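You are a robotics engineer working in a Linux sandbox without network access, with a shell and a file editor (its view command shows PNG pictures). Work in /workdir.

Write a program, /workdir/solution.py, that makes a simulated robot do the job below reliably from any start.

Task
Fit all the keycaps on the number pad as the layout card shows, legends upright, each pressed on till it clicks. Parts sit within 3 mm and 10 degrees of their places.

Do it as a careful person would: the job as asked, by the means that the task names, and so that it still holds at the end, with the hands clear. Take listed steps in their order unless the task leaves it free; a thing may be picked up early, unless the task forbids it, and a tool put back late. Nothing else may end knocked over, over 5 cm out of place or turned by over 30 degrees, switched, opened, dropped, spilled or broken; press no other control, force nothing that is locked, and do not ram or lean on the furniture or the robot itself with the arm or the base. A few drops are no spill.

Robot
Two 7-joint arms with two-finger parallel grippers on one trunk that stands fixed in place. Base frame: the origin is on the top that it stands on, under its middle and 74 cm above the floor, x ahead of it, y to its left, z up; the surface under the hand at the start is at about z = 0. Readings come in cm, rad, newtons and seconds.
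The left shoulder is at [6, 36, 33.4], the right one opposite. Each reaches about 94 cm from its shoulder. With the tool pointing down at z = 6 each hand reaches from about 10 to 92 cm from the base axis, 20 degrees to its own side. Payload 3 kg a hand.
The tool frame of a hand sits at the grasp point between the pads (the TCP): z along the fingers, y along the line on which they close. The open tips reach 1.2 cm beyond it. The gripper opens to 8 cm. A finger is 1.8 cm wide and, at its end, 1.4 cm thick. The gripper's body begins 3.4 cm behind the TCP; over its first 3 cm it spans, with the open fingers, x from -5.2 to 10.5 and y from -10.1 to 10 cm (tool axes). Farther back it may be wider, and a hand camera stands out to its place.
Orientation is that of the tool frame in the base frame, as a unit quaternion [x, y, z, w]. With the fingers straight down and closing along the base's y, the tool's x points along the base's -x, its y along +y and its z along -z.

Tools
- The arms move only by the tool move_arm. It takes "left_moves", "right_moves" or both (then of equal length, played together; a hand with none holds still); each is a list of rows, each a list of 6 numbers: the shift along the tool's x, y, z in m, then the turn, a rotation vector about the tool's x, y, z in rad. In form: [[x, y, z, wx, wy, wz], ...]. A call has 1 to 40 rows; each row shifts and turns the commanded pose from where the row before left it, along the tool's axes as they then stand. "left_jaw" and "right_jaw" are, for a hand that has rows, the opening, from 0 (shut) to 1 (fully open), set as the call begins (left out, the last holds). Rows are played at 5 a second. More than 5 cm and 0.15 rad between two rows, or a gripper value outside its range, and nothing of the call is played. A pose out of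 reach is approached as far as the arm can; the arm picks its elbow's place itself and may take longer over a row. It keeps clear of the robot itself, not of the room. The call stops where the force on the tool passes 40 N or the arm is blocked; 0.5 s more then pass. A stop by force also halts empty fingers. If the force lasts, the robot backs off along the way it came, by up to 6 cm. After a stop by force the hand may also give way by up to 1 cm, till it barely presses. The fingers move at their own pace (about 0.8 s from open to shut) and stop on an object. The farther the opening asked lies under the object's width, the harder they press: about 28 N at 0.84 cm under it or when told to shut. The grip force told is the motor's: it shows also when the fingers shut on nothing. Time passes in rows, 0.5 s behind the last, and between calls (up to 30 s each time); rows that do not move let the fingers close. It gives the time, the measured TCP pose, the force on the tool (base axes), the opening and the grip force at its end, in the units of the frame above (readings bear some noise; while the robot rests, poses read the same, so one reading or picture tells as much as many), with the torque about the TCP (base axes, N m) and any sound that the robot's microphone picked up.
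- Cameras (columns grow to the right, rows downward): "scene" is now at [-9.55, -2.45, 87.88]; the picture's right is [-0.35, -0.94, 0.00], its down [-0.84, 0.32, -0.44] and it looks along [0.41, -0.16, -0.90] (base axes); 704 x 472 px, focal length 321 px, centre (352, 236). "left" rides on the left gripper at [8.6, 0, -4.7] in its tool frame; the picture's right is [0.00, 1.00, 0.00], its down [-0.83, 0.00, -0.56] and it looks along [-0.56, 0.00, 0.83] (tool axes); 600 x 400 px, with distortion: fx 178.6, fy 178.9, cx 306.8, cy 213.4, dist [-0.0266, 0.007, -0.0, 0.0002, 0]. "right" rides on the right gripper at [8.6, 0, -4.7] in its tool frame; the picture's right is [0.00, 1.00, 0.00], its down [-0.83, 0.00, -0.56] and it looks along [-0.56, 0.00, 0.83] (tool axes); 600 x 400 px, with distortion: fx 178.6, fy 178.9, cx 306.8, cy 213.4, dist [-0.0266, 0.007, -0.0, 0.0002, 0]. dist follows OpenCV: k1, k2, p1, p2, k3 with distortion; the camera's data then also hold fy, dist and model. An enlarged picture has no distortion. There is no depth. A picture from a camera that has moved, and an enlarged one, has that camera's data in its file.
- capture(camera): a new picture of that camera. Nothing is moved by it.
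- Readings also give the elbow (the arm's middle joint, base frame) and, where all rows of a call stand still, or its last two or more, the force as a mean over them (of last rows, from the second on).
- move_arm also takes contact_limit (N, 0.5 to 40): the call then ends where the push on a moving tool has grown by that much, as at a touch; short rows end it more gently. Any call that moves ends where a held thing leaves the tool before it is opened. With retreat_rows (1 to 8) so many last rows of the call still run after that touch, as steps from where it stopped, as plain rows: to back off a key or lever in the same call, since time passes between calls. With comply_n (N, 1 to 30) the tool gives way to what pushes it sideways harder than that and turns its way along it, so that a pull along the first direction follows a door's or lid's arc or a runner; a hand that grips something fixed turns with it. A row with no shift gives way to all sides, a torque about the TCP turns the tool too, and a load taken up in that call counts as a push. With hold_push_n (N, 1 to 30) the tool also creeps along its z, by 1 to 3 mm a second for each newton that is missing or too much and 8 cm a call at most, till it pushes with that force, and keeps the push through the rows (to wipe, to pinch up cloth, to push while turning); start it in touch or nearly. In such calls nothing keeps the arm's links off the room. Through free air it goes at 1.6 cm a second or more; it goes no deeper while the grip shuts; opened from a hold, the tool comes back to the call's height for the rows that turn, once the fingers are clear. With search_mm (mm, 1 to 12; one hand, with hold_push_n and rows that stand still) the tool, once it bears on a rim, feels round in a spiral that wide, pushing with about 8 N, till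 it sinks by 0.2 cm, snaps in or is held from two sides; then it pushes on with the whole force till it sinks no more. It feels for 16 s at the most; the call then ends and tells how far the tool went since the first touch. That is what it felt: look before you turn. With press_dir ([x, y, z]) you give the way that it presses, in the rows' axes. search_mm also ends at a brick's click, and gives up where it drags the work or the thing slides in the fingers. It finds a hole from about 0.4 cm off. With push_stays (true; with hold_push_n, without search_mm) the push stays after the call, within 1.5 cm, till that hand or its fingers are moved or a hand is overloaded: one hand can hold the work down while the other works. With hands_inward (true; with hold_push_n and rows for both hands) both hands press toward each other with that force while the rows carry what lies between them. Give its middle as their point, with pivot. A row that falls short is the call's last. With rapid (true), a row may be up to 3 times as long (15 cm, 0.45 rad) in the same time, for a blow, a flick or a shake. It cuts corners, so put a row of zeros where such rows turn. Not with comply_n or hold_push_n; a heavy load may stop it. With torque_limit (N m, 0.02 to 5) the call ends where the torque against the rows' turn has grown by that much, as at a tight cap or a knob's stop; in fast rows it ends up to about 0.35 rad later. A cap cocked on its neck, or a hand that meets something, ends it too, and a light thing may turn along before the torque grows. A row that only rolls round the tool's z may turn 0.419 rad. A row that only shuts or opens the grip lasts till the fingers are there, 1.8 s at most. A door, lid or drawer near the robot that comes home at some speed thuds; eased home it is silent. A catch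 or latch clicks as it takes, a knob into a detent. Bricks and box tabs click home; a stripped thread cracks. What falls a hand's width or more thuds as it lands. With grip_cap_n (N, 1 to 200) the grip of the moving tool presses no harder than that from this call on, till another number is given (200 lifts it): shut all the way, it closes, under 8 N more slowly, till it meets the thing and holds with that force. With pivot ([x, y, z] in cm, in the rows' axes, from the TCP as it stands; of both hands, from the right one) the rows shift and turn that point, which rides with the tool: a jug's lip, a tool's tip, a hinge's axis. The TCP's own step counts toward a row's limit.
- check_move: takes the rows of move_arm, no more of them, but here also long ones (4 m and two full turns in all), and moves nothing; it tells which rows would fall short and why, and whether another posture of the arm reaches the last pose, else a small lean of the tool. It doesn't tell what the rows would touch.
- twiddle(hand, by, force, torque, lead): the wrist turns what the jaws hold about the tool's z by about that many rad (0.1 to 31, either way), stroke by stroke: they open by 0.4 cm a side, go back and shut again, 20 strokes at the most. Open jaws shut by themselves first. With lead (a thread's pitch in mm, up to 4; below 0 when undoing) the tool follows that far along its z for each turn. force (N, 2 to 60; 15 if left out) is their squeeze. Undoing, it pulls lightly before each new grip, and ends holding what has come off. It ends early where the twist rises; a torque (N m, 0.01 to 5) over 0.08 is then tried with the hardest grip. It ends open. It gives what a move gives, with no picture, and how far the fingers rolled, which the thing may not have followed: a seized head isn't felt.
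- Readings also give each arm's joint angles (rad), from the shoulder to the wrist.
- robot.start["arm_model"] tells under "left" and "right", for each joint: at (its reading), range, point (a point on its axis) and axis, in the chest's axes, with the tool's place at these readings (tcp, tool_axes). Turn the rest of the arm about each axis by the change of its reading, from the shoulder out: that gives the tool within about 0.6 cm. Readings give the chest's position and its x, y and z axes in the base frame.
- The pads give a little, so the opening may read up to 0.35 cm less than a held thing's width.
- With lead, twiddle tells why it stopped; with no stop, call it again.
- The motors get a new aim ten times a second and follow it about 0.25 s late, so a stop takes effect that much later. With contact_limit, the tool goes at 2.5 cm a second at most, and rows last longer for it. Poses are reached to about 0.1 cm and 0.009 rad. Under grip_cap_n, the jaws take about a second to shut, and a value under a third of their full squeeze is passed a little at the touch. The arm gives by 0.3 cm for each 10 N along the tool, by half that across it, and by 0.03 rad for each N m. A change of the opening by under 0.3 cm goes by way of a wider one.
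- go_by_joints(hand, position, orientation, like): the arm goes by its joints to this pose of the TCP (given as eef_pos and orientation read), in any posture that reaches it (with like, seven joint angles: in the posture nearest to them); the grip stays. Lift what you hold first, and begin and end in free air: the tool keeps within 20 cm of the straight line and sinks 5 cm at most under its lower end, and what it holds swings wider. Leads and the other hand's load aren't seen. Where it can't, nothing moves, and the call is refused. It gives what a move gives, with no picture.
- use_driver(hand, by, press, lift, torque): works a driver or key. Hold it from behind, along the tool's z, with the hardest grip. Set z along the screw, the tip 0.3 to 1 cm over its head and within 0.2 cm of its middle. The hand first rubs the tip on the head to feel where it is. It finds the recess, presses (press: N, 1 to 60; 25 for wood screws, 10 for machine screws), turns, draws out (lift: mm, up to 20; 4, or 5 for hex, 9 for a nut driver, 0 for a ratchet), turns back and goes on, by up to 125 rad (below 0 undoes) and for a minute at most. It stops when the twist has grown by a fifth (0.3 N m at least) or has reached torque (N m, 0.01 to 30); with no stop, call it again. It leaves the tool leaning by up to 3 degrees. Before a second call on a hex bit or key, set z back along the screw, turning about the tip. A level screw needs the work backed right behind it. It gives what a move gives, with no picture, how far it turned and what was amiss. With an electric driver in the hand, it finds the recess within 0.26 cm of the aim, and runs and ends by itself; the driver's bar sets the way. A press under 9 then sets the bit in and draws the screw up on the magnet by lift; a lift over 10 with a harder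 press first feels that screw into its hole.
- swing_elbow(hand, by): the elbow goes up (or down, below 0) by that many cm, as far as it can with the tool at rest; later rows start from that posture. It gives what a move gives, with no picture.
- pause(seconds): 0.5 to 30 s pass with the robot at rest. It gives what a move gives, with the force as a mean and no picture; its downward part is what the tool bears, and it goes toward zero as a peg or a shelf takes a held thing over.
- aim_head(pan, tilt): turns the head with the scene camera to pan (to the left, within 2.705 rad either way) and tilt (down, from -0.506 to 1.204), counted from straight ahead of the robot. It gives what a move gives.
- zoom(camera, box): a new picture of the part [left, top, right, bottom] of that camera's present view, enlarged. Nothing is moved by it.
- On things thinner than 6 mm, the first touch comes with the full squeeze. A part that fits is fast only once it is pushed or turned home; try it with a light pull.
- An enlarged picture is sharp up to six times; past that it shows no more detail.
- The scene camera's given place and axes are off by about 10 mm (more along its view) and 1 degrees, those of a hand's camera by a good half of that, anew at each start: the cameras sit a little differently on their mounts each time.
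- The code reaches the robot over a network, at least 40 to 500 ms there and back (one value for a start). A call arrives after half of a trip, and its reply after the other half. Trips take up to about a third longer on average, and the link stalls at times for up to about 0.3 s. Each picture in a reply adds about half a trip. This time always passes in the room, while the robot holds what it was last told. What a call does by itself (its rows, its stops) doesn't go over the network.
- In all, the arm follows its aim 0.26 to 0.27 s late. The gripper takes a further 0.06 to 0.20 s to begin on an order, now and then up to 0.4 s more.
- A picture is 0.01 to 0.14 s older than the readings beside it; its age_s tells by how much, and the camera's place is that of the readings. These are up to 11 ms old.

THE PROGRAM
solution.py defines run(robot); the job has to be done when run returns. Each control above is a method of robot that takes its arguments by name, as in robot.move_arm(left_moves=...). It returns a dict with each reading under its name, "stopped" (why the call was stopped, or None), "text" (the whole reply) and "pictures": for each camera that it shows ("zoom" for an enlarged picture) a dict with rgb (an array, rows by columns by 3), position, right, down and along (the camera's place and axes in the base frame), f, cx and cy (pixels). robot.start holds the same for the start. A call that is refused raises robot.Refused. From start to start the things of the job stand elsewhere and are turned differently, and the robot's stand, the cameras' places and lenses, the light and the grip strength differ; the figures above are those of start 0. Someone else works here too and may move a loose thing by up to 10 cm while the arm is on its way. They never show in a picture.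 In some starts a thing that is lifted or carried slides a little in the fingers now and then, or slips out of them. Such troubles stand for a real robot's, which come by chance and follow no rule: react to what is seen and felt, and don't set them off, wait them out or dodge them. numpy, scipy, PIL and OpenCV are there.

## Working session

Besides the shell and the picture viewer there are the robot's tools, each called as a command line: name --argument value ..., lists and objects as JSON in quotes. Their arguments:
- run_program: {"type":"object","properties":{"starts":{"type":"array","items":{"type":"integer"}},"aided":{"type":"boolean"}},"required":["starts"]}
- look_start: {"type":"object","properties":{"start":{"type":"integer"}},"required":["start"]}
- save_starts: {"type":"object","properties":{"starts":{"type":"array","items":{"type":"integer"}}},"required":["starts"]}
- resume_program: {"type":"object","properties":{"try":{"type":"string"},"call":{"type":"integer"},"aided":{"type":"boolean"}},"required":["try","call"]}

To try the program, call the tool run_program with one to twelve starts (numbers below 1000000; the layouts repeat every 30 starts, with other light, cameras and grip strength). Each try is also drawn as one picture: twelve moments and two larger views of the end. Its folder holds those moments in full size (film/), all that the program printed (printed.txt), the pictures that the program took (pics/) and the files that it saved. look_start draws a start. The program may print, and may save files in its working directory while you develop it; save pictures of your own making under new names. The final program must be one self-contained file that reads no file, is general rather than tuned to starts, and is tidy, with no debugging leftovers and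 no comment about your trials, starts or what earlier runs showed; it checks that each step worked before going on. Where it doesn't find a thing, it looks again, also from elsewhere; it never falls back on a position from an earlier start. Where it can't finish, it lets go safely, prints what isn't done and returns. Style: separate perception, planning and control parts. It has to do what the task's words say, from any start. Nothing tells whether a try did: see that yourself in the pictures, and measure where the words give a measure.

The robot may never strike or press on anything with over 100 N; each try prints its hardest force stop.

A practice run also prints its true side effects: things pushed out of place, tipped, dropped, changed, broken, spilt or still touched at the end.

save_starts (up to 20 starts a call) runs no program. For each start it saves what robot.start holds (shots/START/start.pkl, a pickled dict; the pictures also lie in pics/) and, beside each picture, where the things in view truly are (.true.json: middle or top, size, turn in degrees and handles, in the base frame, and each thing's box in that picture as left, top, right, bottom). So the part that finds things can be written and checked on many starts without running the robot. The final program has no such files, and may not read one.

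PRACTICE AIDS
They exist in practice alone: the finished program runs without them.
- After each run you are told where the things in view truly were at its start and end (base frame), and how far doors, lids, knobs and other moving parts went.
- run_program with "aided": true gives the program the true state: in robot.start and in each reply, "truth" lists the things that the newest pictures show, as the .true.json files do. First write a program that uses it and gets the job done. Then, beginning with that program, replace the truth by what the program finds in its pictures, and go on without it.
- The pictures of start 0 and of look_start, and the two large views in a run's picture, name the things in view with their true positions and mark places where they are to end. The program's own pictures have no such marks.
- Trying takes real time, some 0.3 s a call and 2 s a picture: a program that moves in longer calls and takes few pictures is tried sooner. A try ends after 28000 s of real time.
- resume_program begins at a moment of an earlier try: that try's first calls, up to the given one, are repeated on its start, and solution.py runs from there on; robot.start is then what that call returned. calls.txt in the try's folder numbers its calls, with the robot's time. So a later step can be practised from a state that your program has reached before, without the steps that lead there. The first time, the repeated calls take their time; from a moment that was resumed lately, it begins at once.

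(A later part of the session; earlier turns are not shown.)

```bash
cd /workdir && cat src/p1b.py src/p1c.py
```

```text
# ---- the number pad ------------------------------------------------------------------

STEM_LEVEL = 2.3
SEATED_LEVEL, RESTING_LEVEL = 2.24, 2.4  # a cap's base: clicked home, and loose on its stem
SEATED_TOP = SEATED_LEVEL + CAP_HEIGHT
PRESSED_TOP = SEATED_TOP - 0.35  # at the end of the key's travel


@dataclass
class Frame:
    """The place and turn of something that lies flat."""
    x: float
    y: float
    yaw: float

    def place(self, local, z):
        local = np.asarray(local, float)
        return spin(self.yaw).apply(np.insert(local, 2, z, -1)) + [self.x, self.y, 0]


class Pad(Frame):
    def cap(self, key, level=SEATED_LEVEL):
        return Cap(key, self.place(KEY_XY[key], level), spin(self.yaw))

    @property
    def points(self):
        """The corners of the room that it takes up with its caps."""
        return np.vstack([self.place([[x, y] for x in (-4.5, 4.5) for y in (-5.4, 6.3)], z) for z in (0, SEATED_TOP)])


def stem_mask(view):
    return (view.tints[..., 0] > 0.4) & (view.tints[..., 1] > -0.22)


def find_pad(views, covers, region):
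    """The pad's rough pose in an area (x0, x1, y0, y1); covers: the colours of the caps on it."""
    cell = 0.2
    xs, ys = np.arange(region[0] - 6, region[1] + 6, cell), np.arange(region[2] - 6, region[3] + 6, cell)
    ground = np.dstack([*np.meshgrid(xs, ys, indexing='ij'), np.zeros((len(xs), len(ys)))])
    maps = {}
    for view in views:
        for colour, mask in dict(view.colours(), stem=stem_mask(view)).items():
            level = STEM_LEVEL if colour == 'stem' else SEATED_TOP
            seen = view.sample(mask.astype(np.float32), ground + [0, 0, level])
            maps[colour] = np.maximum(maps.get(colour, 0), seen)
    for colour in maps:
        maps[colour] = cv2.GaussianBlur(maps[colour], (0, 0), 1.2 if colour == 'stem' else 2.5)
    maps['stem'] = np.minimum(2.2 * maps['stem'], 1.2)
    edge = int(6 / cell)
    best = 0, None
    for yaw in range(-180, 180, 3):
        shifts = np.round(Pad(0, 0, yaw).place(KEY_XY, 0)[:, :2] / cell).astype(int) + edge
        score = sum(maps[covers.get(key, 'stem')][i:len(xs) - 2 * edge + i, j:len(ys) - 2 * edge + j]
                    for key, (i, j) in enumerate(shifts))
        i, j = np.unravel_index(score.argmax(), score.shape)
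        if score[i, j] > best[0]:
            best = score[i, j], Pad(xs[i + edge], ys[j + edge], yaw)
    return best[1] if best[0] > 8 else None


def see_stems(view, pad, keys, reach=0.7):
    """The pixels of those keys' bare stems that lie near where the pad would have them."""
    scale = view.scale(pad.place([0, 0], STEM_LEVEL))
    found = [o for o in blobs(closed(stem_mask(view), max(1, int(0.12 * scale))))
             if 0.22 < area(view, o, STEM_LEVEL) < 0.8]
    if not found:
        return {}
    pixels = np.array([middle(o) for o in found])
    places = view.locate(pixels, STEM_LEVEL)
    seen = {}
    for key in keys:
        gaps = np.linalg.norm(places - pad.place(KEY_XY[key], STEM_LEVEL), axis=1)
        if gaps.min() < reach:
            seen[key] = pixels[gaps.argmin()]
    return seen


def track_pad(view, pad, seated, legends, in_the_way):
    """The pad's exact pose from its stems and seated caps, with the keys seen; None if it has gone.

    in_the_way: points whose hull hides a part of the picture.
    """
    screen = view.project(in_the_way)

    def in_sight(key):
        point = pad.place(KEY_XY[key], SEATED_TOP if key in seated else STEM_LEVEL)
        ray, scale = view.position - point, view.scale(point)
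        return (view.shows(point, 0.8 * scale) and outside(view.project(point[None]), screen)[0] > 0.4 * scale
                and np.hypot(*ray[:2]) < 0.9 * ray[2])

    expected = [key for key in KEYS if in_sight(key)]
    stems = see_stems(view, pad, [key for key in expected if key not in seated])
    marks = {key: (view.locate(pixel, STEM_LEVEL), 1.0) for key, pixel in stems.items()}
    for key in set(expected) & set(seated):
        score, position = read_legend(view, pad.cap(key), legends[key], margin=16)
        if score > LEGIBLE:
            marks[key] = position, 0.3
    if not marks or len(marks) < 0.65 * len(expected):
        return None, []

    def misfit(change):
        trial = Pad(*(change + [pad.x, pad.y, pad.yaw]))
        gaps = [weight * (place - trial.place(KEY_XY[key], 0))[:2] for key, (place, weight) in marks.items()]
        return np.r_[np.ravel(gaps), 0.02 * change]

    change = least_squares(misfit, np.zeros(3), loss='soft_l1', f_scale=0.03).x
    return Pad(*(change + [pad.x, pad.y, pad.yaw])), list(marks)


def calibrate(sightings, pad):
    """A hand camera's mounting error and the pad's pose, from stems seen from several sides."""
    spread = np.array([1.0] * 3 + [0.02] * 3 + [0.0002])

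    def misfit(numbers):
        trial = Pad(*(numbers[7:10] + [pad.x, pad.y, pad.yaw]))
        gaps = [view.correct(numbers[:7]).locate(list(stems.values()), STEM_LEVEL)
                - trial.place(KEY_XY[list(stems)], STEM_LEVEL) for view, stems in sightings]
        return np.r_[np.vstack(gaps)[:, :2].ravel(), 0.02 * numbers[:7] / spread]

    fit = least_squares(misfit, np.zeros(10), loss='soft_l1', f_scale=0.03, x_scale='jac')
    return fit.x[:7], Pad(*(fit.x[7:] + [pad.x, pad.y, pad.yaw])), np.median(np.abs(misfit(fit.x)))


# ---- the rest of the work top --------------------------------------------------------

def rectangles(view, masks):
    """The pose and the sides of each large, oblong patch that one of the masks covers on the work top."""
    cell = 0.25
    xs, ys = np.arange(4, 58, cell), np.arange(-66, 66, cell)
    ground = np.dstack([*np.meshgrid(xs, ys), np.full((len(ys), len(xs)), 0.6)])
    for mask in masks:
        patches = opened(closed(view.sample(mask.astype(np.float32), ground) > 0.5, 3), 3)
        for outline in blobs(opened(cv2.fillPoly(patches, blobs(patches), 1), 13), 50 / cell ** 2):
            (x, y), sides, angle = cv2.minAreaRect((outline * cell + [xs[0], ys[0]]).astype(np.float32))
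            if cv2.contourArea(outline) * cell ** 2 > 0.75 * np.prod(sides):
                yield Frame(x, y, angle), np.array(sides)


def find_flat_things(view, pad):
    """The dark square trays; and the boards with another job's parts on them, each with its sides."""
    red, blue, light = np.moveaxis(view.tints, 2, 0)
    dark = [opened(light < -darkness, 3) for darkness in (0.45, 0.35, 0.6, 0.8, 0.25)]
    pale = [(red - blue > warmth) & (light > 0) | (abs(red - blue) > 0.2) for warmth in (0.035, 0.06)]
    found = rectangles(view, dark + pale)
    trays, boards = [], []
    for frame, sides in sorted(found, key=lambda patch: (abs(patch[1] - TRAY_SIDE).max() > 1.3) * (1 + 1 / patch[1].prod())):
        if all(np.hypot(frame.x - other.x, frame.y - other.y) > 8 for other in trays + [pad] + [b for b, _ in boards]):
            if abs(sides - TRAY_SIDE).max() <= 1.3:
                trays.append(frame)
            elif 20 < frame.x < 48 and sides.min() < TRAY_SIDE - 2 and sides.max() < 25:
                boards.append((frame, sides))
    return trays, boards


def find_tents(view):
    """The ends of the front foot of every folded card that stands behind the work."""
    tints = view.tints
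    warmth = tints[..., 0] - tints[..., 1]
    paper = (warmth + 0.35 * tints[..., 2] > 0.11) | (abs(warmth) > 0.08)
    rows, columns = np.mgrid[:paper.shape[0], :paper.shape[1]]
    ground = view.locate(np.dstack([columns, rows]), 0)
    behind = (abs(ground[..., 0] - 55) < 13) & (ground[..., 1] > -42) & (ground[..., 1] < 75)
    feet = []
    for outline in blobs(opened(closed(paper & behind, 4), 4), 500):
        hull = cv2.convexHull(view.locate(outline, 0)[:, :2].astype(np.float32))
        corners = cv2.approxPolyDP(hull, 1.0, True)[:, 0]
        edges = [(a, b) for a, b in zip(corners, np.roll(corners, -1, 0))
                 if abs(a[1] - b[1]) > max(10, 1.5 * abs(a[0] - b[0]))]
        if edges:
            foot = min(edges, key=lambda edge: edge[0][0] + edge[1][0])
            feet.append(np.array(sorted(foot, key=lambda end: end[1]), float))
    return feet


class SceneMap:
    """Turns places that the scene camera gives into true ones, learnt from the hands' cameras."""

    def __init__(self):
        self.seen, self.true = [], []
        self.terms = np.zeros((3, 2))

    @staticmethod
    def basis(points):
        return np.insert((np.asarray(points)[..., :2] - [28, 0]) / 100, 2, 1, -1)

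    def __call__(self, points):
        return np.asarray(points)[..., :2] + self.basis(points) @ self.terms

    def learn(self, seen, true):
        self.seen.append(seen[:2])
        self.true.append(true[:2])
        basis = self.basis(self.seen)
        self.terms = np.linalg.solve(basis.T @ basis + 0.006 * np.eye(3),
                                     basis.T @ (np.array(self.true) - self.seen))

# ---- caps that have tumbled ----------------------------------------------------------

# A cap's edges by their corners (four of the base, four of the top) and the faces that meet there.
EDGES = np.array([edge for i, j in ((0, 1), (1, 2), (2, 3), (3, 0))
                  for edge in ((i, j, i, 4), (i + 4, j + 4, i, 5), (j, j + 4, i, j))])
FACE_NORMALS = np.array([[0, -1, 0.2], [1, 0, 0.2], [0, 1, 0.2], [-1, 0, 0.2], [0, 0, -1], [0, 0, 1]], np.float32)
BEARINGS = 12
STRAY_MISFIT = 0.6


def cap_corners(key):
    """A cap's corners, about its middle."""
    signs = np.array([[-1, -1], [1, -1], [1, 1], [-1, 1]])
    return np.vstack([np.c_[signs * (side + cap_size(key)) / 2, np.full(4, z * CAP_HEIGHT)]
                      for side, z in ((CAP_BASE - 0.04, -0.5), (CAP_TOP, 0.5))]).astype(np.float32)


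class Clues:
    """For every pixel of a view, how far (in cm) it is to a colour and to an edge of each bearing."""

    def __init__(self, view, colour, point):
        self.view, scale = view, view.scale(point)
        mask = closed(opened(view.colours()[colour], 3), int(0.3 * scale))
        self.to_colour = cv2.distanceTransform(1 - mask, cv2.DIST_L2, 3) / scale
        tints = cv2.GaussianBlur(view.tints * np.float32([1, 1, 2]), (0, 0), 0.025 * scale)
        dx, dy = (cv2.Sobel(tints, cv2.CV_32F, *order) for order in ((1, 0), (0, 1)))
        strongest = (dx ** 2 + dy ** 2).argmax(2)[..., None]
        dx, dy = (np.take_along_axis(d, strongest, 2)[..., 0] for d in (dx, dy))
        grain = np.median(np.hypot(dx, dy))
        edges = cv2.Canny(*(np.int16(np.clip(100 * d / grain, -2e4, 2e4)) for d in (dx, dy)), 200, 350, L2gradient=True)
        bearing = np.degrees(np.arctan2(dy, dx)) + 90
        self.to_edge = np.array([cv2.distanceTransform(
            np.uint8((edges == 0) | (abs(wrap(bearing - 180 * b / BEARINGS, 180)) > 17)), cv2.DIST_L2, 3)
            for b in range(BEARINGS)]) / np.float32(scale)

    def index(self, pixels):
        columns, rows = np.moveaxis(np.clip(pixels + 0.5, 0, np.array(self.to_colour.shape[::-1]) - 1).astype(int), -1, 0)
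        return rows, columns

    def misfit(self, corners, middles, turns, slack):
        """For many poses of a cap at once: from 0, where its edges and colour are all there, up to 2."""
        pixels = self.view.project(middles[:, None] + corners @ turns.transpose(0, 2, 1)).astype(np.float32)
        facing = ((self.view.position - middles)[:, None] @ turns)[:, 0] @ FACE_NORMALS.T > 0.8
        starts, spans = pixels[:, EDGES[:, 0]], pixels[:, EDGES[:, 1]] - pixels[:, EDGES[:, 0]]
        weights = (facing[:, EDGES[:, 2]] | facing[:, EDGES[:, 3]]) * np.hypot(spans[..., 0], spans[..., 1])
        bearings = np.round(np.arctan2(spans[..., 1], spans[..., 0]) * BEARINGS / np.pi).astype(int) % BEARINGS
        gaps = sum(np.minimum(self.to_edge[(bearings, *self.index(starts + share * spans))], slack)
                   for share in (0.2, 0.5, 0.8)) / 3
        inner = 0.85 * pixels + 0.15 * pixels.mean(1, keepdims=True)
        return ((gaps * weights).sum(1) / weights.sum(1) + np.minimum(self.to_colour[self.index(inner)], slack).mean(1)) / slack


def odd_spots(view, colours, known):
    """Where the view shows one of the colours on something that is not known (as a set of points)."""
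    masks = view.colours()
    mask = opened(np.any([masks[colour] for colour in colours], 0), 2)
    for points in known:
        hull = cv2.convexHull(view.project(points).astype(np.int32))
        cv2.fillConvexPoly(mask, hull, 0)
        cv2.polylines(mask, [hull], True, 0, 1 + int(0.8 * view.scale(points.mean(0))))
    return [view.locate(middle(outline), 0.7) for outline in blobs(opened(closed(mask, 3), 3))
            if 0.7 < area(view, outline, 0.7) < 14]


def find_stray(views, key, colour, places, free):
    """A cap of that key's size and colour, lying in any way with its middle near one of the places.

    Gives the cap and its misfit; the search narrows a crowd of random poses down to the best one.
    free: tells for points whether a cap's middle could be there.
    """
    clues, corners = [Clues(view, colour, places.mean(0)) for view in views], cap_corners(key)
    rim = 0.35 * np.vstack([np.eye(3), -np.eye(3)])
    coloured = sum(clue.to_colour[clue.index(clue.view.project(places[:, None] + rim))].max(1) < 0.1 for clue in clues)
    places = places[coloured >= len(clues) - 1]
    if not len(places):
        return None, np.inf

    def misfits(middles, turns, slack):
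        parts = [slice(first, first + 5000) for first in range(0, len(middles), 5000)]
        return np.concatenate([np.mean([clue.misfit(corners, middles[part], turns[part], slack) for clue in clues], 0)
                               + ~free(middles[part]) for part in parts])

    random = np.random.default_rng(0)
    count = int(np.clip(60 * len(places), 30000, 250000))
    middles = places[random.integers(len(places), size=count)] + random.uniform(-0.1, 0.1, (count, 3))
    turns = Rotation.from_quat(random.normal(size=(count, 4))).as_matrix()
    for crowd, slack, rounds in ((4000, 0.35, 12), (1000, 0.22, 25), (200, 0.14, 40), (40, 0.1, 80)):
        scores = misfits(middles, turns, slack)
        best = np.argsort(scores)[:crowd]
        middles, turns, scores = middles[best], turns[best], scores[best]
        for _ in range(rounds):
            stride = slack * random.uniform(0.05, 0.6, (len(best), 1))
            shifted = middles + stride * random.normal(size=middles.shape)
            turned = Rotation.from_rotvec(1.3 * stride * random.normal(size=middles.shape)).as_matrix() @ turns
            trial = misfits(shifted, turned, slack)
            better = trial < scores
            middles[better], turns[better], scores[better] = shifted[better], turned[better], trial[better]
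    turn = Rotation.from_matrix(turns[scores.argmin()])
    return Cap(key, middles[scores.argmin()] - turn.apply([0, 0, CAP_HEIGHT / 2]), turn), scores.min()
```

```bash
cd /workdir && cat src/p2.py
```

```text
# ======================================================================================
# Planning
# ======================================================================================

# A hand's pose is an array: the TCP's x, y, z, its yaw, and its pitch from pointing down.
# At yaw 0 the camera is on the robot's side; a pitch above 0 raises the camera.
SHOULDERS = {'left': np.array([6.0, 36.0, 33.4]), 'right': np.array([6.0, -36.0, 33.4])}
OUTWARD = {'left': 1, 'right': -1}
CENTRE = np.array([28.0, 0, 0])

# Parts of the hand, in the tool's axes.
CAMERA = np.array([8.6, 0, -4.7])
TIPS = np.array([0, 0, 1.2])
PINCH = np.array([-0.7, 0, 1.2])
PRESS = np.array([-0.9, 0, 1.2])

PITCH = 15  # leaning thus, the fingers dip between seated caps with a corner only
GRIP_DEPTH = 0.4
SIGHTING = 4.5  # this far back from a grip, the hand's camera sees the cap best
EMPTY = 0.6  # fingers that shut farther than this hold no cap
CLEAR_LEVEL = 4.6  # whatever travels over the work top stays above this
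TENT_HEIGHT, TENT_DEPTH, TENT_MARGIN = 27.0, 19.5, 1.3


def attitude(yaw, pitch):
    return spin(yaw) * Rotation.from_quat([0, 1, 0, 0]) * Rotation.from_euler('y', pitch, degrees=True)


def pose_at(point, yaw, pitch, part):
    """The hand's pose that brings a part of it to a point."""
    return np.r_[point - attitude(yaw, pitch).apply(part), yaw, pitch]


def parts_at(pose, parts):
    return attitude(*pose[3:]).apply(parts) + pose[:3]


def raised(pose, by):
    return pose + [0, 0, by, 0, 0]


def drawn_back(pose, by):
    """The pose drawn back along the fingers, and raised clear of the work."""
    pose = np.r_[parts_at(pose, [0, 0, -by]), pose[3:]]
    return raised(pose, max(0, CLEAR_LEVEL - parts_at(pose, finger_points(0))[:, 2].min()))


def box_points(xs, ys, zs):
    return np.array(np.meshgrid(xs, ys, zs)).reshape(3, -1).T


def finger_points(opening):
    half = np.vstack([box_points([-0.9, 0, 0.9], opening / 2 + np.array([0, 0.7, 1.4]), [1.2]),
                      box_points([-0.9, 0.9], opening / 2 + np.array([0, 1.6]), [0.2]),
                      box_points([-0.9, 0, 0.9], [opening / 2 + 1.9], [-0.7]),
                      box_points([-1, 0, 1], [opening / 2 + 2.6], [-3.4])])
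    return np.vstack([half, half * [1, -1, 1]])


HAND = np.vstack([box_points([-2.4, 2.4], np.linspace(-10.3, 10.3, 13), [-3.4]),
                  box_points([-3.2, 3.2], np.linspace(-10.3, 10.3, 13), [-6.5, -10]),
                  box_points([-5.2], np.linspace(-2.6, 2.6, 5), [-4.47, -5.6, -6.8, -8.2, -10]),
                  box_points([7.4, 9.6], [-1.4, 0, 1.4], [-4.0]), box_points([10.9], [-1.4, 0, 1.4], [-5.5, -7.5]),
                  [(5.2 * np.cos(a), 5.2 * np.sin(a), z) for a in np.radians(range(0, 360, 30))
                   for z in range(-28, -11, 4)]])
# The robot keeps these points of the hand that far from the arms' columns, and 6 cm less from the mast.
GUARDED = np.array([[0, 0, -6.3], [9.9, 0, -6.3], [0, 8.4, -5.5], [0, -8.4, -5.5], [0, 0, -20]])
GUARDS = np.array([15.6, 10.85, 12.4, 12.4, 15.0]) - np.array([[0], [0], [6]])
POSTS = np.array([SHOULDERS['left'][:2], SHOULDERS['right'][:2], [0, 0]])


def post_gap(pose):
    """How much nearer to its columns the robot would let the hand come."""
    return (np.linalg.norm(parts_at(pose, GUARDED)[:, :2] - POSTS[:, None], axis=2) - GUARDS).min()


def lifted(pose, by, slant=None):
    """The pose raised; beside the robot's columns, which would hold the hand back, also shifted away from them."""
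    away = min(pose[:2] - POSTS, key=np.linalg.norm)
    distance = np.linalg.norm(away)
    if slant is None:
        slant = 0.2 * (post_gap(pose) < 1)
    return pose + np.r_[by * slant * (distance < 22) * away / distance, by, 0, 0]


def tent_gap(points, foot):
    """How far the points stay from a folded card that stands behind its foot line."""
    along = (foot[1] - foot[0]) / np.linalg.norm(foot[1] - foot[0])
    offset = points[:, :2] - foot.mean(0)
    sideways = abs(offset @ along) - np.linalg.norm(foot[1] - foot[0]) / 2
    depth = abs(offset @ [along[1], -along[0]] - TENT_DEPTH / 2)
    slope = TENT_DEPTH / 2 / TENT_HEIGHT
    front = (depth - slope * (TENT_HEIGHT - points[:, 2])) / np.hypot(1, slope)
    return np.hypot(np.maximum(front, 0), np.maximum(sideways, 0)) + np.minimum(np.maximum(front, sideways), 0)


class Bench:
    """What stands on the work top: the folded cards, and the low things as upright blocks."""

    def __init__(self, tents, trays, boards, pad, seated, caps):
        self.tents, self.pad, self.caps = tents, pad, caps
        blocks = [('tray', tray.place([0, 0], TRAY_FLOOR), tray.yaw, [8.7, 8.7]) for tray in trays]
        blocks += [('rim', tray.place(8.7 * spin(side).apply([1, 0, 0])[:2], 0.9), tray.yaw + side, [0.6, 9.2])
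                   for tray in trays for side in (0, 90, 180, 270)]
        blocks += [('board', board.place([0, 0], level), board.yaw, sides / 2 - inset)
                   for board, sides in boards for level, inset in ((0.65, -0.2), (2.6, 1.1))]
        blocks += [('pad', pad.place([0, 0.45], 1.6), pad.yaw, [4.6, 5.95]),
                   ('stems', pad.place([0, 0], STEM_LEVEL), pad.yaw, [3.7, 4.65])]
        blocks += [('seated', pad.place(KEY_XY[key], PRESSED_TOP - 0.08), pad.yaw, 0.95 + cap_size(key) / 2)
                   for key in seated]
        for key, cap in caps.items():
            shape = spin(-cap.yaw).apply(cap.points - cap.middle)
            blocks.append((str(key), cap.middle + [0, 0, shape[:, 2].max()], cap.yaw, abs(shape[:, :2]).max(0) + 0.05))
        self.names, self.tops, yaws, self.halves = (np.array(column) for column in zip(*blocks))
        self.axes = Rotation.from_euler('z', yaws[:, None], degrees=True).as_matrix()[:, :2, :2]

    def covering(self, points):
        """For each point, which blocks it lies over."""
        local = np.einsum('nmi,mij->nmj', np.atleast_2d(points)[:, None, :2] - self.tops[:, :2], self.axes)
        return (abs(local) < self.halves).all(2)

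    def over(self, name, point):
        return self.covering(point)[0, self.names == name].any()

    def floor(self, point):
        return TRAY_FLOOR if self.over('tray', point) else 0.0

    def height(self, points, but=None):
        """The level of what lies under each point, leaving out one block: the stems, or a key's loose cap."""
        return np.where(self.covering(points) & (self.names != str(but)), self.tops[:, 2], 0).max(1)

    def shortfall(self, pose, opening, key):
        """How much higher a hand that is down at a cap must be to clear all else."""
        points = parts_at(pose, np.vstack([HAND, finger_points(opening)]))
        points = points[points[:, 2] < 6]
        return (self.height(points, key) + 0.15 - points[:, 2]).max()

    def room(self, pose, opening=3.0):
        """The hand's room, beyond the margins, from the standing cards and the robot's columns."""
        points = parts_at(pose, np.vstack([HAND, finger_points(opening)]))
        return min([3 * post_gap(pose)] + [tent_gap(points, foot).min() - TENT_MARGIN for foot in self.tents])

    def free(self, points):
        """Whether a loose cap's middle could be at the points."""
        return points[:, 2] > self.height(points, 'stems') + 0.3

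    def places_round(self, point, reach):
        """Where the middle of a cap that has fallen near a point may be."""
        steps = np.arange(-reach, reach, 0.25)
        places = box_points(point[0] + steps, point[1] + steps, np.arange(0.5, 2.6, 0.25))
        places[:, 2] += self.height(places, 'stems')
        return places[places[:, 2] < self.height(places) + 1.8]

    def open_ground(self, point):
        """Whether a loose cap could lie at a point."""
        return (0 < point[0] < 58 and abs(point[1]) < 50 and self.height(point)[0] != 2.6 and all(
            tent_gap(np.array([[x, point[1], 0]]), foot)[0] > -0.5 for foot in self.tents for x in (point[0], point[0] - 8)))


def wrist_yaw(side, point, yaw):
    """That yaw as the wrist can take it at a point, and its margin to the wrist's stops."""
    offset = point[:2] - SHOULDERS[side][:2]
    easiest = np.degrees(np.arctan2(offset[1], offset[0])) - 45 * OUTWARD[side]
    turn = wrap(yaw - easiest)
    return easiest + turn, 164 - abs(turn)


def for_arm(side, pose):
    return np.r_[pose[:3], wrist_yaw(side, pose, pose[3])[0], pose[4]]


def strain(side, pose):
    """How awkward a pose is for an arm: 0 is easy, infinite is out of the question."""
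    root = parts_at(pose, [0, 0, -20.7])
    along = (pose[:3] - root) / 20.7
    crank = (SHOULDERS[side] - root) * [1, 1, 0]
    crank -= along * (crank @ along)
    crank /= np.linalg.norm(crank) + 1e-9
    reach, margin = np.linalg.norm(root + 8.8 * crank - SHOULDERS[side]), wrist_yaw(side, pose, pose[3])[1]
    if not 21.5 < reach < 70.5 or margin < 6 or crank[2] < -0.5:
        return np.inf
    return max(0, 30 - reach) / 6 + max(0, reach - 60) / 6 + max(0, 60 - margin) / 30 + 3 * max(0, -0.3 - crank[2])


def routes(bench, start, goal):
    """Ways from one pose to another that keep clear of the tall things, simplest first."""
    def shifted(pose, x, y, lift):
        aside = (parts_at(pose, [0, 0, 10]) - pose[:3])[:2]
        return np.r_[x + aside[0], y + aside[1], max(start[2], goal[2]) + lift, pose[3:]]

    ends = start, goal
    backs = [drawn_back(pose, 8) for pose in ends]
    between = np.clip((start[1] + goal[1]) / 2, -8, 8)
    ways = [[], [shifted(pose, min(pose[0], 31), pose[1], 0) for pose in ends],
            [shifted(pose, 26, between, 2) for pose in ends], backs,
            [backs[0], *(shifted(pose, 26, between, 10) for pose in ends), backs[1]],
            [raised(pose, max(0, TENT_HEIGHT + 5 - pose[2])) for pose in ends]]
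    least = min(0, bench.room(start) - 0.1, bench.room(goal) - 0.1)
    for way in ways:
        poses = [start] + way + [goal]
        if all(bench.room(pose) > least for a, b in zip(poses, poses[1:])
               for pose in np.linspace(a, b, 2 + int(abs(a - b)[:3].max() / 2 + abs(a - b)[3:].max() / 10))):
            yield poses[1:]


def cheapest_first(options):
    return sorted((option for option in options if option[0] < np.inf), key=lambda option: option[0])


# ---- taking and laying down caps -----------------------------------------------------

@dataclass
class Grip:
    """A way to take a cap."""
    twist: float  # the hand's yaw against the cap's
    pitch: float
    width: float  # of the cap between the fingers
    part: np.ndarray  # of the fingers; it comes over the cap's middle
    level: float  # and lies that much higher
    slack: float  # by how much the shut fingers' opening may fall short of the width

    @property
    def opening(self):
        return self.width + 0.8 + 2 * abs(self.part[1])

    def holds(self, opening):
        return max(self.width - self.slack, EMPTY) < opening < self.width + min(self.slack + 0.02, 0.5)

    def pose(self, side, cap):
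        return for_arm(side, pose_at(cap.middle + [0, 0, self.level], cap.yaw + self.twist, self.pitch, self.part))


def carrying_pose(pose, held):
    """The pose raised till the held cap is clear of the work."""
    lowest = parts_at(pose, np.vstack([held.points, finger_points(0)]))[:, 2].min()
    return lifted(pose, max(0, CLEAR_LEVEL + 0.4 - lowest))


def hover_pose(pose, key):
    """From the pose that lays a cap on its stem, the one that shows the stem beneath it."""
    return drawn_back(raised(pose, 2.0), 1.2 + 0.8 * cap_size(key).sum())


def seating_grips(bench, side, cap):
    """Shallow grips with which the arm can put the cap straight on its stem, with their costs."""
    for twist in (0, 90, 180, 270):
        extra = cap_size(cap.key)[0 if twist % 180 else 1]
        grip = Grip(twist, PITCH, 1.4 + extra, PINCH, CAP_HEIGHT / 2 - GRIP_DEPTH, 0.08)
        take, put = grip.pose(side, cap), grip.pose(side, bench.pad.cap(cap.key))
        room = min(bench.room(take, grip.opening), bench.room(put, grip.opening))
        if room > 0 and bench.shortfall(take, grip.opening, cap.key) < 0:
            yield (strain(side, take) + strain(side, put) + max(0, 4 - room) / 2 + extra
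                   + abs(take[3] - put[3]) / 400), grip


def in_hand(cap, position, turn):
    """A cap in the frame of a tool that has shut on it."""
    held = Cap(cap.key, turn.inv().apply(cap.position - position), turn.inv() * cap.turn)
    held.position[1] -= held.middle[1]
    return held


def righting_pitch(held):
    """The hand's pitch that sets a held cap down most upright, and the tilt that is left."""
    pitches = np.arange(-28, 51)
    ups = np.array([np.sin(np.radians(pitches)), 0 * pitches, -np.cos(np.radians(pitches))])
    drops = (held.points @ ups).min(0) - (finger_points(0) @ ups).min(0)
    tilts = np.degrees(np.arccos(np.clip(held.turn.apply([0, 0, 1]) @ ups, -1, 1)))
    best = (tilts + 360 * (drops > 0.3)).argmin()
    return pitches[best], tilts[best]


def low_corner(pitch, inset):
    """The point of the fingers that lies level with their lowest corner, that far in from it."""
    return TIPS + np.sign(pitch) * (attitude(0, pitch).inv().apply([-inset, 0, 0]) - [0.9, 0, 0])


def fetching_grips(bench, side, cap):
    """Deep grips, also askew, to take a cap out of a tight place or to turn it over, with their costs.

    The fingers bite with their low corners: whole tips would span the cap's rounded edges and squeeze it out.
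    Beside the robot's columns they lean far over, and may stand aside so that one of them draws the cap in.
    """
    axes, highest = cap.turn.as_matrix(), min(cap.points[:, 2].max() - cap.middle[2] - 0.28, 0.45)
    leans = [(pitch, 0.2, 0) for pitch in (PITCH, -14, 28, 40) + (() if cap.sighting else (-28,))]
    if (np.linalg.norm(POSTS - cap.middle[:2], axis=1) < GUARDS[:, 0]).any():
        leans += [(pitch, 0.2, aside) for pitch in (40, 44, 47, 50, 53) for aside in (-2, -1, 1, 2)]
        leans += [(pitch, inset, 0) for pitch in range(44, 57, 2) for inset in (0.2, 0.4)]
    for twist in range(0, 360, 15):
        closing = spin(cap.yaw + twist).apply([0, 1, 0])
        askew = np.degrees(np.arccos(min(abs(closing @ axes).max(), 1)))
        lengthwise = abs(closing @ axes[:, :2]) @ cap_size(cap.key) / KEY_PITCH
        if lengthwise > 0.6 and askew > 25:
            continue
        width = np.ptp(cap.points @ closing) + (0 if cap.sighting else 0.2)
        for pitch, inset, aside in leans:
            grip = Grip(twist, pitch, width, low_corner(pitch, inset) + [0, aside, 0], -0.1, 3)
            take = grip.pose(side, cap)
            room = bench.room(take, grip.opening)
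            if room < -0.5 or grip.opening > 7.8:
                continue
            sweep = np.linspace(width, grip.opening, 1 + 2 * abs(aside)) if aside else [grip.opening]
            grip.level += max(0, *(bench.shortfall(take, opening, cap.key) for opening in sweep))
            if grip.level < highest and bench.room(drawn_back(take, SIGHTING), grip.opening) > -0.5:
                tilt = righting_pitch(in_hand(cap, grip.pose(side, cap)[:3], attitude(*take[3:])))[1]
                yield (strain(side, take) + max(0, 2.5 - room) + (1 + askew) * inset / 3 + 3 * inset + abs(aside) / 2
                       + abs(pitch) / 40 + tilt / 20 + 4 * grip.level + lengthwise * axes[2, 2]), grip


def free_spots(bench, key):
    """Level places in the middle of the work top, roomy ones and those off the trays first."""
    spots = box_points(np.arange(14, 38.0), np.arange(-24, 25.0), [0])
    spots[:, 2] = bench.height(spots)
    level, room = spots[:, 2] <= TRAY_FLOOR, np.zeros(len(spots))
    for radius in np.arange(1, 5.1, 0.5):
        for angle in range(0, 360, 20):
            level &= bench.height(spots + spin(angle).apply([radius, 0, 0])) == spots[:, 2]
        room[level] = radius
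    order = np.argsort(np.linalg.norm(spots - CENTRE, axis=1) / 10 + 3 * spots[:, 2] - room)
    return spread_out(spots[order][room[order] > 1.9 + cap_size(key).sum() / 2], 3)[:12]


def laying_poses(bench, side, held, opening, start):
    """Poses that set a held cap down on a free spot as upright as can be, best first."""
    pitch = righting_pitch(held)[0]
    options = []
    for rank, spot in enumerate(free_spots(bench, held.key)):
        for yaw in range(0, 360, 30):
            pose = for_arm(side, pose_at(spot, yaw, pitch, held.middle))
            pose = raised(pose, spot[2] - parts_at(pose, held.points)[:, 2].min())
            short, room = max(0, bench.shortfall(pose, opening + 0.5, held.key)), bench.room(pose, opening)
            if short < 0.6 and room > 1:
                options.append((strain(side, pose) + rank / 4 + 3 * short + abs(pose[3] - start[3]) / 150
                                + max(0, 6 - room) / 3, raised(pose, short)))
    return [pose for _, pose in cheapest_first(options)]


def pressing_poses(bench, side, cap):
    """Poses over a cap that lies on its stem, from which to look at it and press it, with their costs."""
    top = bench.pad.place(KEY_XY[cap.key], RESTING_LEVEL + CAP_HEIGHT + 2.5)
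    for twist in (0, 90, 180, 270):
        pose = for_arm(side, pose_at(top, bench.pad.yaw + twist, PITCH, PRESS))
        if bench.room(raised(pose, -3)) > 0:
            yield strain(side, pose), pose


# ---- looking with a hand's camera ----------------------------------------------------

def spread_out(points, gap):
    """The points in their order, without those that lie near an earlier one."""
    kept = []
    for point in points:
        if all(np.linalg.norm(point - other) > gap for other in kept):
            kept.append(point)
    return kept


def round_about(frame, reach):
    return frame.x - reach, frame.x + reach, frame.y - reach, frame.y + reach


def looking_poses(bench, side, point, eyes, start):
    """Poses that bring the camera to one of the eyes (the earlier the better) with the point in sight."""
    options = []
    for rank, eye in enumerate(eyes):
        for yaw in range(0, 360, 30):
            for pitch in (PITCH, 40):
                pose = for_arm(side, pose_at(point + eye, yaw, pitch, CAMERA))
                ray = attitude(*pose[3:]).inv().apply(-np.array(eye))
                if -1.0 < ray[0] / ray[2] < 0 and bench.room(pose) > 1.5:
                    options.append((strain(side, pose) + rank + pitch / 25 + abs(pose[3] - start[3]) / 100, pose))
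    return [pose for _, pose in cheapest_first(options)]


def overhead_poses(bench, side, point, height, start):
    inward = np.clip(CENTRE - point, -height, height) * [1, 1, 0]
    return looking_poses(bench, side, point, [share * inward + [0, 0, height] for share in (0, 0.35, 0.7)], start)[:10]


def calibration_poses(bench, side):
    """Groups of poses round the pad; one of each group is to be visited."""
    centre = bench.pad.place([0, 0], 0)
    easiest = wrist_yaw(side, centre, -100 * OUTWARD[side])[0]
    groups = []
    for turn, pitch, height, aside in ((120, 15, 12, 0), (60, 15, 15, 4), (60, 5, 10, -4), (0, 15, 9, 0),
                                       (-50, 25, 12, 4), (-50, 15, 15, -4), (-110, 15, 11, 0)):
        group = []
        for share, draw_in, lift in ((1, 0, 0), (1, 0.4, 3), (0.7, 0.4, 3), (0.7, 0.8, 6), (0.3, 0.8, 6)):
            yaw = easiest + share * turn * OUTWARD[side]
            point = centre + spin(yaw).apply([2, aside, height + lift]) + draw_in * (CENTRE - centre)
            pose = np.r_[point, yaw, pitch]
            if bench.room(pose) > 2.5 and strain(side, pose) < np.inf:
                group.append(pose)
        groups.append(group)
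    return groups
```

```bash
cd /workdir && sed -n 1,330p src/p3.py
```

```text
# ======================================================================================
# Control
# ======================================================================================

# An arm's way from over the work to behind the robot: its first joint's angle (rad) and its reach.
STATIONS = [(0.9, 45), (0, 45), (-1.1, 50), (-2.27, 58)]
# The robot's mast and columns hide these from the scene camera.
BLIND_SPOTS = [(9, 0, 0), (18, 38, 0), (18, -38, 0)]
ATTEMPTS = 12  # for one cap, in one round of work
PATIENCE = 5  # after so many setbacks in a row, everything is found anew


class Setback(Exception):
    """A step did not work; the job goes on from what can be seen afterwards."""


def zoom_box(view, point, radius):
    height, width = view.rgb.shape[:2]
    half = np.array([1.5, 1]) * radius * view.f / max((point - view.position) @ view.axes[:, 2], 1)
    half = np.minimum(half, [width / 2, height / 2])
    centre = np.clip(view.project(point), half, [width, height] - half)
    return [int(v) for v in np.r_[centre - half, centre + half]]


class Arm:
    """One arm with its gripper and camera."""

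    def __init__(self, robot, side):
        self.robot, self.side = robot, side
        self.lens = robot.start['pictures'][side]
        self.camera_error = None
        self.held = None  # the cap between the fingers, in the tool's frame
        self.clicked = False
        self.parked = False
        self.pose = np.zeros(5)
        self.read(robot.start)
        self.resume()
        self.camera_offsets = [self.lens['position'] - self.at(CAMERA)]  # its stated place against the hand's readings

    def read(self, reply):
        self.position = np.array(reply[self.side + '_eef_pos'])
        self.turn = Rotation.from_quat(reply[self.side + '_orientation'])
        self.opening = reply[self.side + '_opening']
        self.clicked |= any('heard' in line and ('snap' in line or 'click' in line)
                            for line in reply['text'].splitlines())

    def resume(self):
        """Take the measured pose for the commanded one."""
        y = self.turn.apply([0, 1, 0])
        yaw = np.degrees(np.arctan2(-y[0], y[1]))
        z = (spin(-yaw) * self.turn).apply([0, 0, 1])
        self.pose = np.r_[self.position, self.pose[3] + wrap(yaw - self.pose[3]), np.degrees(np.arctan2(-z[0], -z[2]))]
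        self.aim = self.position, self.turn

    def at(self, part):
        return self.position + self.turn.apply(part)

    @property
    def cap(self):
        """The held cap in the base frame."""
        return Cap(self.held.key, self.at(self.held.position), self.turn * self.held.turn)

    def in_the_way(self):
        """Points round the fingers, and round the cap that they hold."""
        return np.vstack([self.at(finger_points(self.opening))] + ([self.cap.points] if self.held else []))

    def rows(self, poses, step, sweep):
        """Rows through the poses, each with the commanded pose that it leads to."""
        (position, turn), last, rows = self.aim, self.pose, []
        for pose in poses:
            count = np.ceil(max(np.linalg.norm(pose[:3] - last[:3]) / step, np.linalg.norm(pose[3:] - last[3:]) / sweep))
            for between in np.linspace(last, pose, int(count) + 1)[1:]:
                shift = np.round(turn.inv().apply(between[:3] - position) / 100, 4)
                twist = np.round((turn.inv() * attitude(*between[3:])).as_rotvec(), 3)
                position, turn = position + 100 * turn.apply(shift), turn * Rotation.from_rotvec(twist)
                rows.append((np.r_[shift, twist].tolist(), (position, turn), between))
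            last = pose
        return rows

    def reaches(self, poses):
        """How many of the poses the arm would get to, one after the other."""
        rows = [row for row, _, _ in self.rows(poses, 25, 50)]
        try:
            answer = self.robot.check_move(**{self.side + '_moves': rows})['text'] if rows else ''
        except self.robot.Refused:
            return 0
        if 'fall short' not in answer:
            return len(poses)
        first = int(re.search(r'\d+', answer + ' 0')[0])
        return sum(len(self.rows(poses[:count], 25, 50)) < first for count in range(1, len(poses)))

    def move(self, poses, step=4.5, opening=None, still=0, **options):
        """Play the way through the poses; gives why it was stopped, or None."""
        rows = self.rows(poses, step, 7.5)
        rows += [([0.0] * 6, *(rows[-1][1:] if rows else (self.aim, self.pose)))] * still
        if opening is not None:
            options[self.side + '_jaw'] = float(opening) / 8
        for first in range(0, len(rows), 40):
            batch = rows[first:first + 40]
            try:
                reply = self.robot.move_arm(**{self.side + '_moves': [row for row, _, _ in batch]}, **options)
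            except self.robot.Refused as refusal:
                raise Setback(f'a move was refused: {refusal}') from refusal
            self.read(reply)
            self.aim, self.pose = batch[-1][1:]
            if reply['stopped']:
                if 'contact_limit' not in options or 'measured' in reply['stopped']:
                    self.resume()
                return reply['stopped']
            if 'out of reach' in reply['text'] or np.linalg.norm(self.position - self.aim[0]) > 2:
                self.resume()
                break
        return None

    def travel(self, poses, step=4.5, **options):
        """Go through free air, and make sure of arriving."""
        goal = poses[-1]
        for _ in range(3):
            stopped = self.move(poses, step, still=1, **options)
            if stopped:
                raise Setback(f'the {self.side} arm was {stopped}')
            gap = np.linalg.norm(self.position - goal[:3])
            if gap < 0.5 and (self.turn.inv() * attitude(*goal[3:])).magnitude() < 0.03:
                return
            if gap > 5 and len(poses) > 1:
                break
            self.resume()
            poses = [goal]
        raise Setback(f'the {self.side} arm fell short')

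    def lower(self, by, force, step=0.1):
        """Go straight down till something pushes back with that force; gives whether it did."""
        stopped = self.move([raised(self.pose, -by)], step, contact_limit=force)
        if stopped:
            self.aim[0][2] = self.pose[2] = self.position[2]
        return bool(stopped)

    def settle(self, part, point, across, down, tries):
        """Creep till a part of the hand is that near to a point; gives whether it is."""
        for left in range(tries, -1, -1):
            error = point - self.at(part)
            if np.hypot(*error[:2]) < across and abs(error[2]) < down:
                return True
            if left and self.move([self.pose + np.r_[0.6 * error, 0, 0]], 0.3):
                raise Setback('the hand was stopped at fine work')
        return False

    def set_fingers(self, opening):
        self.move([], opening=opening, still=3, grip_cap_n=8)

    def rise(self, level, step=4.5):
        """Go up to a level, as far as the arm can."""
        for slant in (None, 0.2, 0.5, 1):
            if self.pose[2] < level - 1:
                self.move([lifted(self.pose, level - self.pose[2], slant)], step, still=1)
                self.resume()

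    def swing(self, stations):
        """Swing the arm by its joints, high over everything, into a natural posture."""
        self.rise(38)
        if self.position[2] < 25:
            raise Setback(f'the {self.side} hand could not be raised')
        for angle, reach in stations:
            bearing = -np.degrees(angle) * OUTWARD[self.side]
            pose = np.r_[SHOULDERS[self.side][:2] + spin(bearing).apply([reach, 0, 0])[:2], 40, bearing, 0]
            try:
                self.read(self.robot.go_by_joints(hand=self.side, position=pose[:3].tolist(),
                                                  orientation=attitude(*pose[3:]).as_quat().tolist(),
                                                  like=[angle, -0.1, 0, 2.0, 0, 1.2, 0]))
                self.pose = pose
                self.resume()
            except self.robot.Refused:
                self.travel([np.r_[pose[:3], wrist_yaw(self.side, pose, self.pose[3])[0], 0]])

    def look(self, point, radius):
        """An enlarged picture of what lies within the radius of a point."""
        eye = dict(self.lens, position=self.at(CAMERA), right=self.turn.apply([0, 1, 0]),
                   down=self.turn.apply([-0.83, 0, -0.56]), along=self.turn.apply([-0.56, 0, 0.83]))
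        box = zoom_box(View(eye, self.camera_error), point, radius)
        picture = self.robot.zoom(camera=self.side, box=box)['pictures']['zoom']
        self.camera_offsets.append(picture['position'] - self.at(CAMERA))
        return View(dict(picture, position=picture['position'] - np.median(self.camera_offsets, 0)), self.camera_error)


class Job:
    """The whole job: survey, calibrate, then fit one cap after the other."""

    def __init__(self, robot):
        self.robot = robot
        self.arms = [Arm(robot, side) for side in SHOULDERS]
        self.scene_map = SceneMap()
        self.legends = None
        self.pad = None
        self.tents, self.trays, self.boards = [], [], []
        self.glimpsed = {}  # loose caps as the scene camera has them
        self.measured = {}  # loose caps as a hand's camera has them
        self.seated = set()
        self.areas, self.spots = [], []  # where to look for missing caps: from high up, and closely
        self.tried = {key: [] for key in KEYS}  # the hand poses tried for a cap, and how much round them that rules out
        self.attempts = dict.fromkeys(KEYS, 0)
        self.pressed = set()  # caps that have been pressed where they were found

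    @property
    def bench(self):
        caps = {key: replace(cap, position=np.r_[self.scene_map(cap.position), cap.position[2]])
                for key, cap in self.glimpsed.items()}
        trays = [Frame(*self.scene_map([tray.x, tray.y]), tray.yaw) for tray in self.trays]
        boards = [(Frame(*self.scene_map([board.x, board.y]), board.yaw), sides) for board, sides in self.boards]
        return Bench([self.scene_map(foot) for foot in self.tents], trays, boards, self.pad, self.seated,
                     {**caps, **self.measured})

    @property
    def missing(self):
        held = {arm.held.key for arm in self.arms if arm.held}
        return set(KEYS) - self.seated - held - set(self.glimpsed) - set(self.measured)

    def colours(self, keys):
        return {key: self.legends[key].colour for key in keys}

    def forget(self, key):
        self.glimpsed.pop(key, None)
        self.measured.pop(key, None)

    # ---- getting about ---------------------------------------------------------------

    def park(self, arm):
        if not arm.parked:
            arm.swing(STATIONS)
            arm.parked = True

    def enter(self, arm):
        """Bring one arm over the work in a fresh posture, with the other out of its way."""
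        for other in self.arms:
            if other is not arm:
                self.park(other)
        stations = STATIONS[-2::-1] if arm.parked else STATIONS[:1]
        arm.parked = False
        arm.swing(stations)

    def find_route(self, arm, goal, then=()):
        """A way to the goal from which the arm can go on through further poses, or None."""
        if arm.in_the_way()[:, 2].min() < CLEAR_LEVEL - 0.8:
            raise Setback('the hand is too low to travel')
        for way in routes(self.bench, arm.pose, goal):
            reached = arm.reaches(way + list(then))
            if reached >= len(way):
                return way if reached == len(way) + len(then) else None
        return None

    def go_to_any(self, arm, poses, **options):
        """Go to the first of the poses that there is a way to; gives whether there was one."""
        for pose in poses:
            way = self.find_route(arm, pose)
            if way:
                arm.travel(way, **options)
                return True
        return False

    # ---- looking with the scene camera -----------------------------------------------

    def scene(self, pan=0.0, tilt=1.2):
        self.robot.aim_head(pan=pan, tilt=tilt)
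        return View(self.robot.capture(camera='scene')['pictures']['scene'])

    def scene_zoom(self, box):
        return View(self.robot.zoom(camera='scene', box=[int(v) for v in box])['pictures']['zoom'])

    def read_card(self):
        for pan, tilt in ((0, 1.2), (0, 0.9), (0.4, 0.9), (-0.4, 0.9)):
            wide = self.scene(pan, tilt)
            box = find_chart(wide)
            if box is not None:
                wider = np.array(box) + np.array([-1, 0, 1, 0]) * (box[2] - box[0]) / 3
                self.legends = read_chart(self.scene_zoom(np.clip(wider, 0, wide.rgb.shape[1::-1] * 2)))
                if self.legends:
                    return
        raise Setback('the layout card could not be read')

    def survey(self, pan):
        """Look the work top over with both arms out of the picture; gives the pad as seen."""
        for arm in self.arms:
            self.park(arm)
        wide = self.scene(pan)
        self.tents = find_tents(wide) or self.tents
        tiles = [self.scene_zoom(zoom_box(wide, np.array([x, y, 1.0]), 12))
                 for x in (9, 28, 47) for y in (36, 12, -12, -36)]
        pad = find_pad(tiles, self.colours(self.seated), (5, 48, -35, 35))
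        if pad is None or not self.tents:
            raise Setback('the pad and the card were not both seen')
        trays, boards = find_flat_things(wide, pad)
        self.trays, self.boards = max(trays, self.trays, key=len), max(boards, self.boards, key=len)
        self.pad = Pad(*self.scene_map([pad.x, pad.y]), pad.yaw)
        self.glimpsed, self.measured = find_caps(tiles, self.legends, set(KEYS) - self.seated), {}
        self.areas, self.spots = [], []
        if self.missing:
            known = [pad.points] + [cap.points for cap in self.glimpsed.values()]
            odd = [np.r_[self.scene_map(spot), 0] for tile in tiles
                   for spot in odd_spots(tile, set(self.colours(self.missing).values()), known)]
            odd = sorted(filter(self.bench.open_ground, odd), key=lambda spot: np.linalg.norm(spot - CENTRE))
            self.areas = spread_out([*np.array(BLIND_SPOTS[:1], float), *odd, *np.array(BLIND_SPOTS[1:], float)], 8)
        return pad

    # ---- looking with a hand's camera ------------------------------------------------

    def calibrate(self, arm):
        """Learn how the hand's camera sits, from the pad's stems seen from all round."""
        self.enter(arm)
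        sightings = []
        for group in calibration_poses(self.bench, arm.side):
            if self.go_to_any(arm, group, opening=2.2):
                view = arm.look(self.pad.place([0, 0], STEM_LEVEL), 8.5)
                pad = find_pad([view], {}, round_about(self.pad, 6))
                if pad is not None:
                    self.pad = pad
                    sightings.append((view, see_stems(view, pad, KEYS)))
        if len(sightings) < 4:
            raise Setback(f'the {arm.side} camera saw the pad from too few sides')
        error, pad, misfit = calibrate(sightings, self.pad)
        if misfit > 0.025:
            raise Setback(f'the {arm.side} camera could not be calibrated')
        arm.camera_error, self.pad = error, pad

    def look_over_pad(self, arm):
        """Find the pad anew from above; gives the keys whose stems or seated caps show."""
        centre = self.pad.place([0, 0], STEM_LEVEL)
        for height, radius in ((16, 8), (26, 17)):
            if self.go_to_any(arm, overhead_poses(self.bench, arm.side, centre, height, arm.pose), step=3):
                view = arm.look(centre, radius)
                pad = find_pad([view], self.colours(self.seated), round_about(self.pad, radius - 4))
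```

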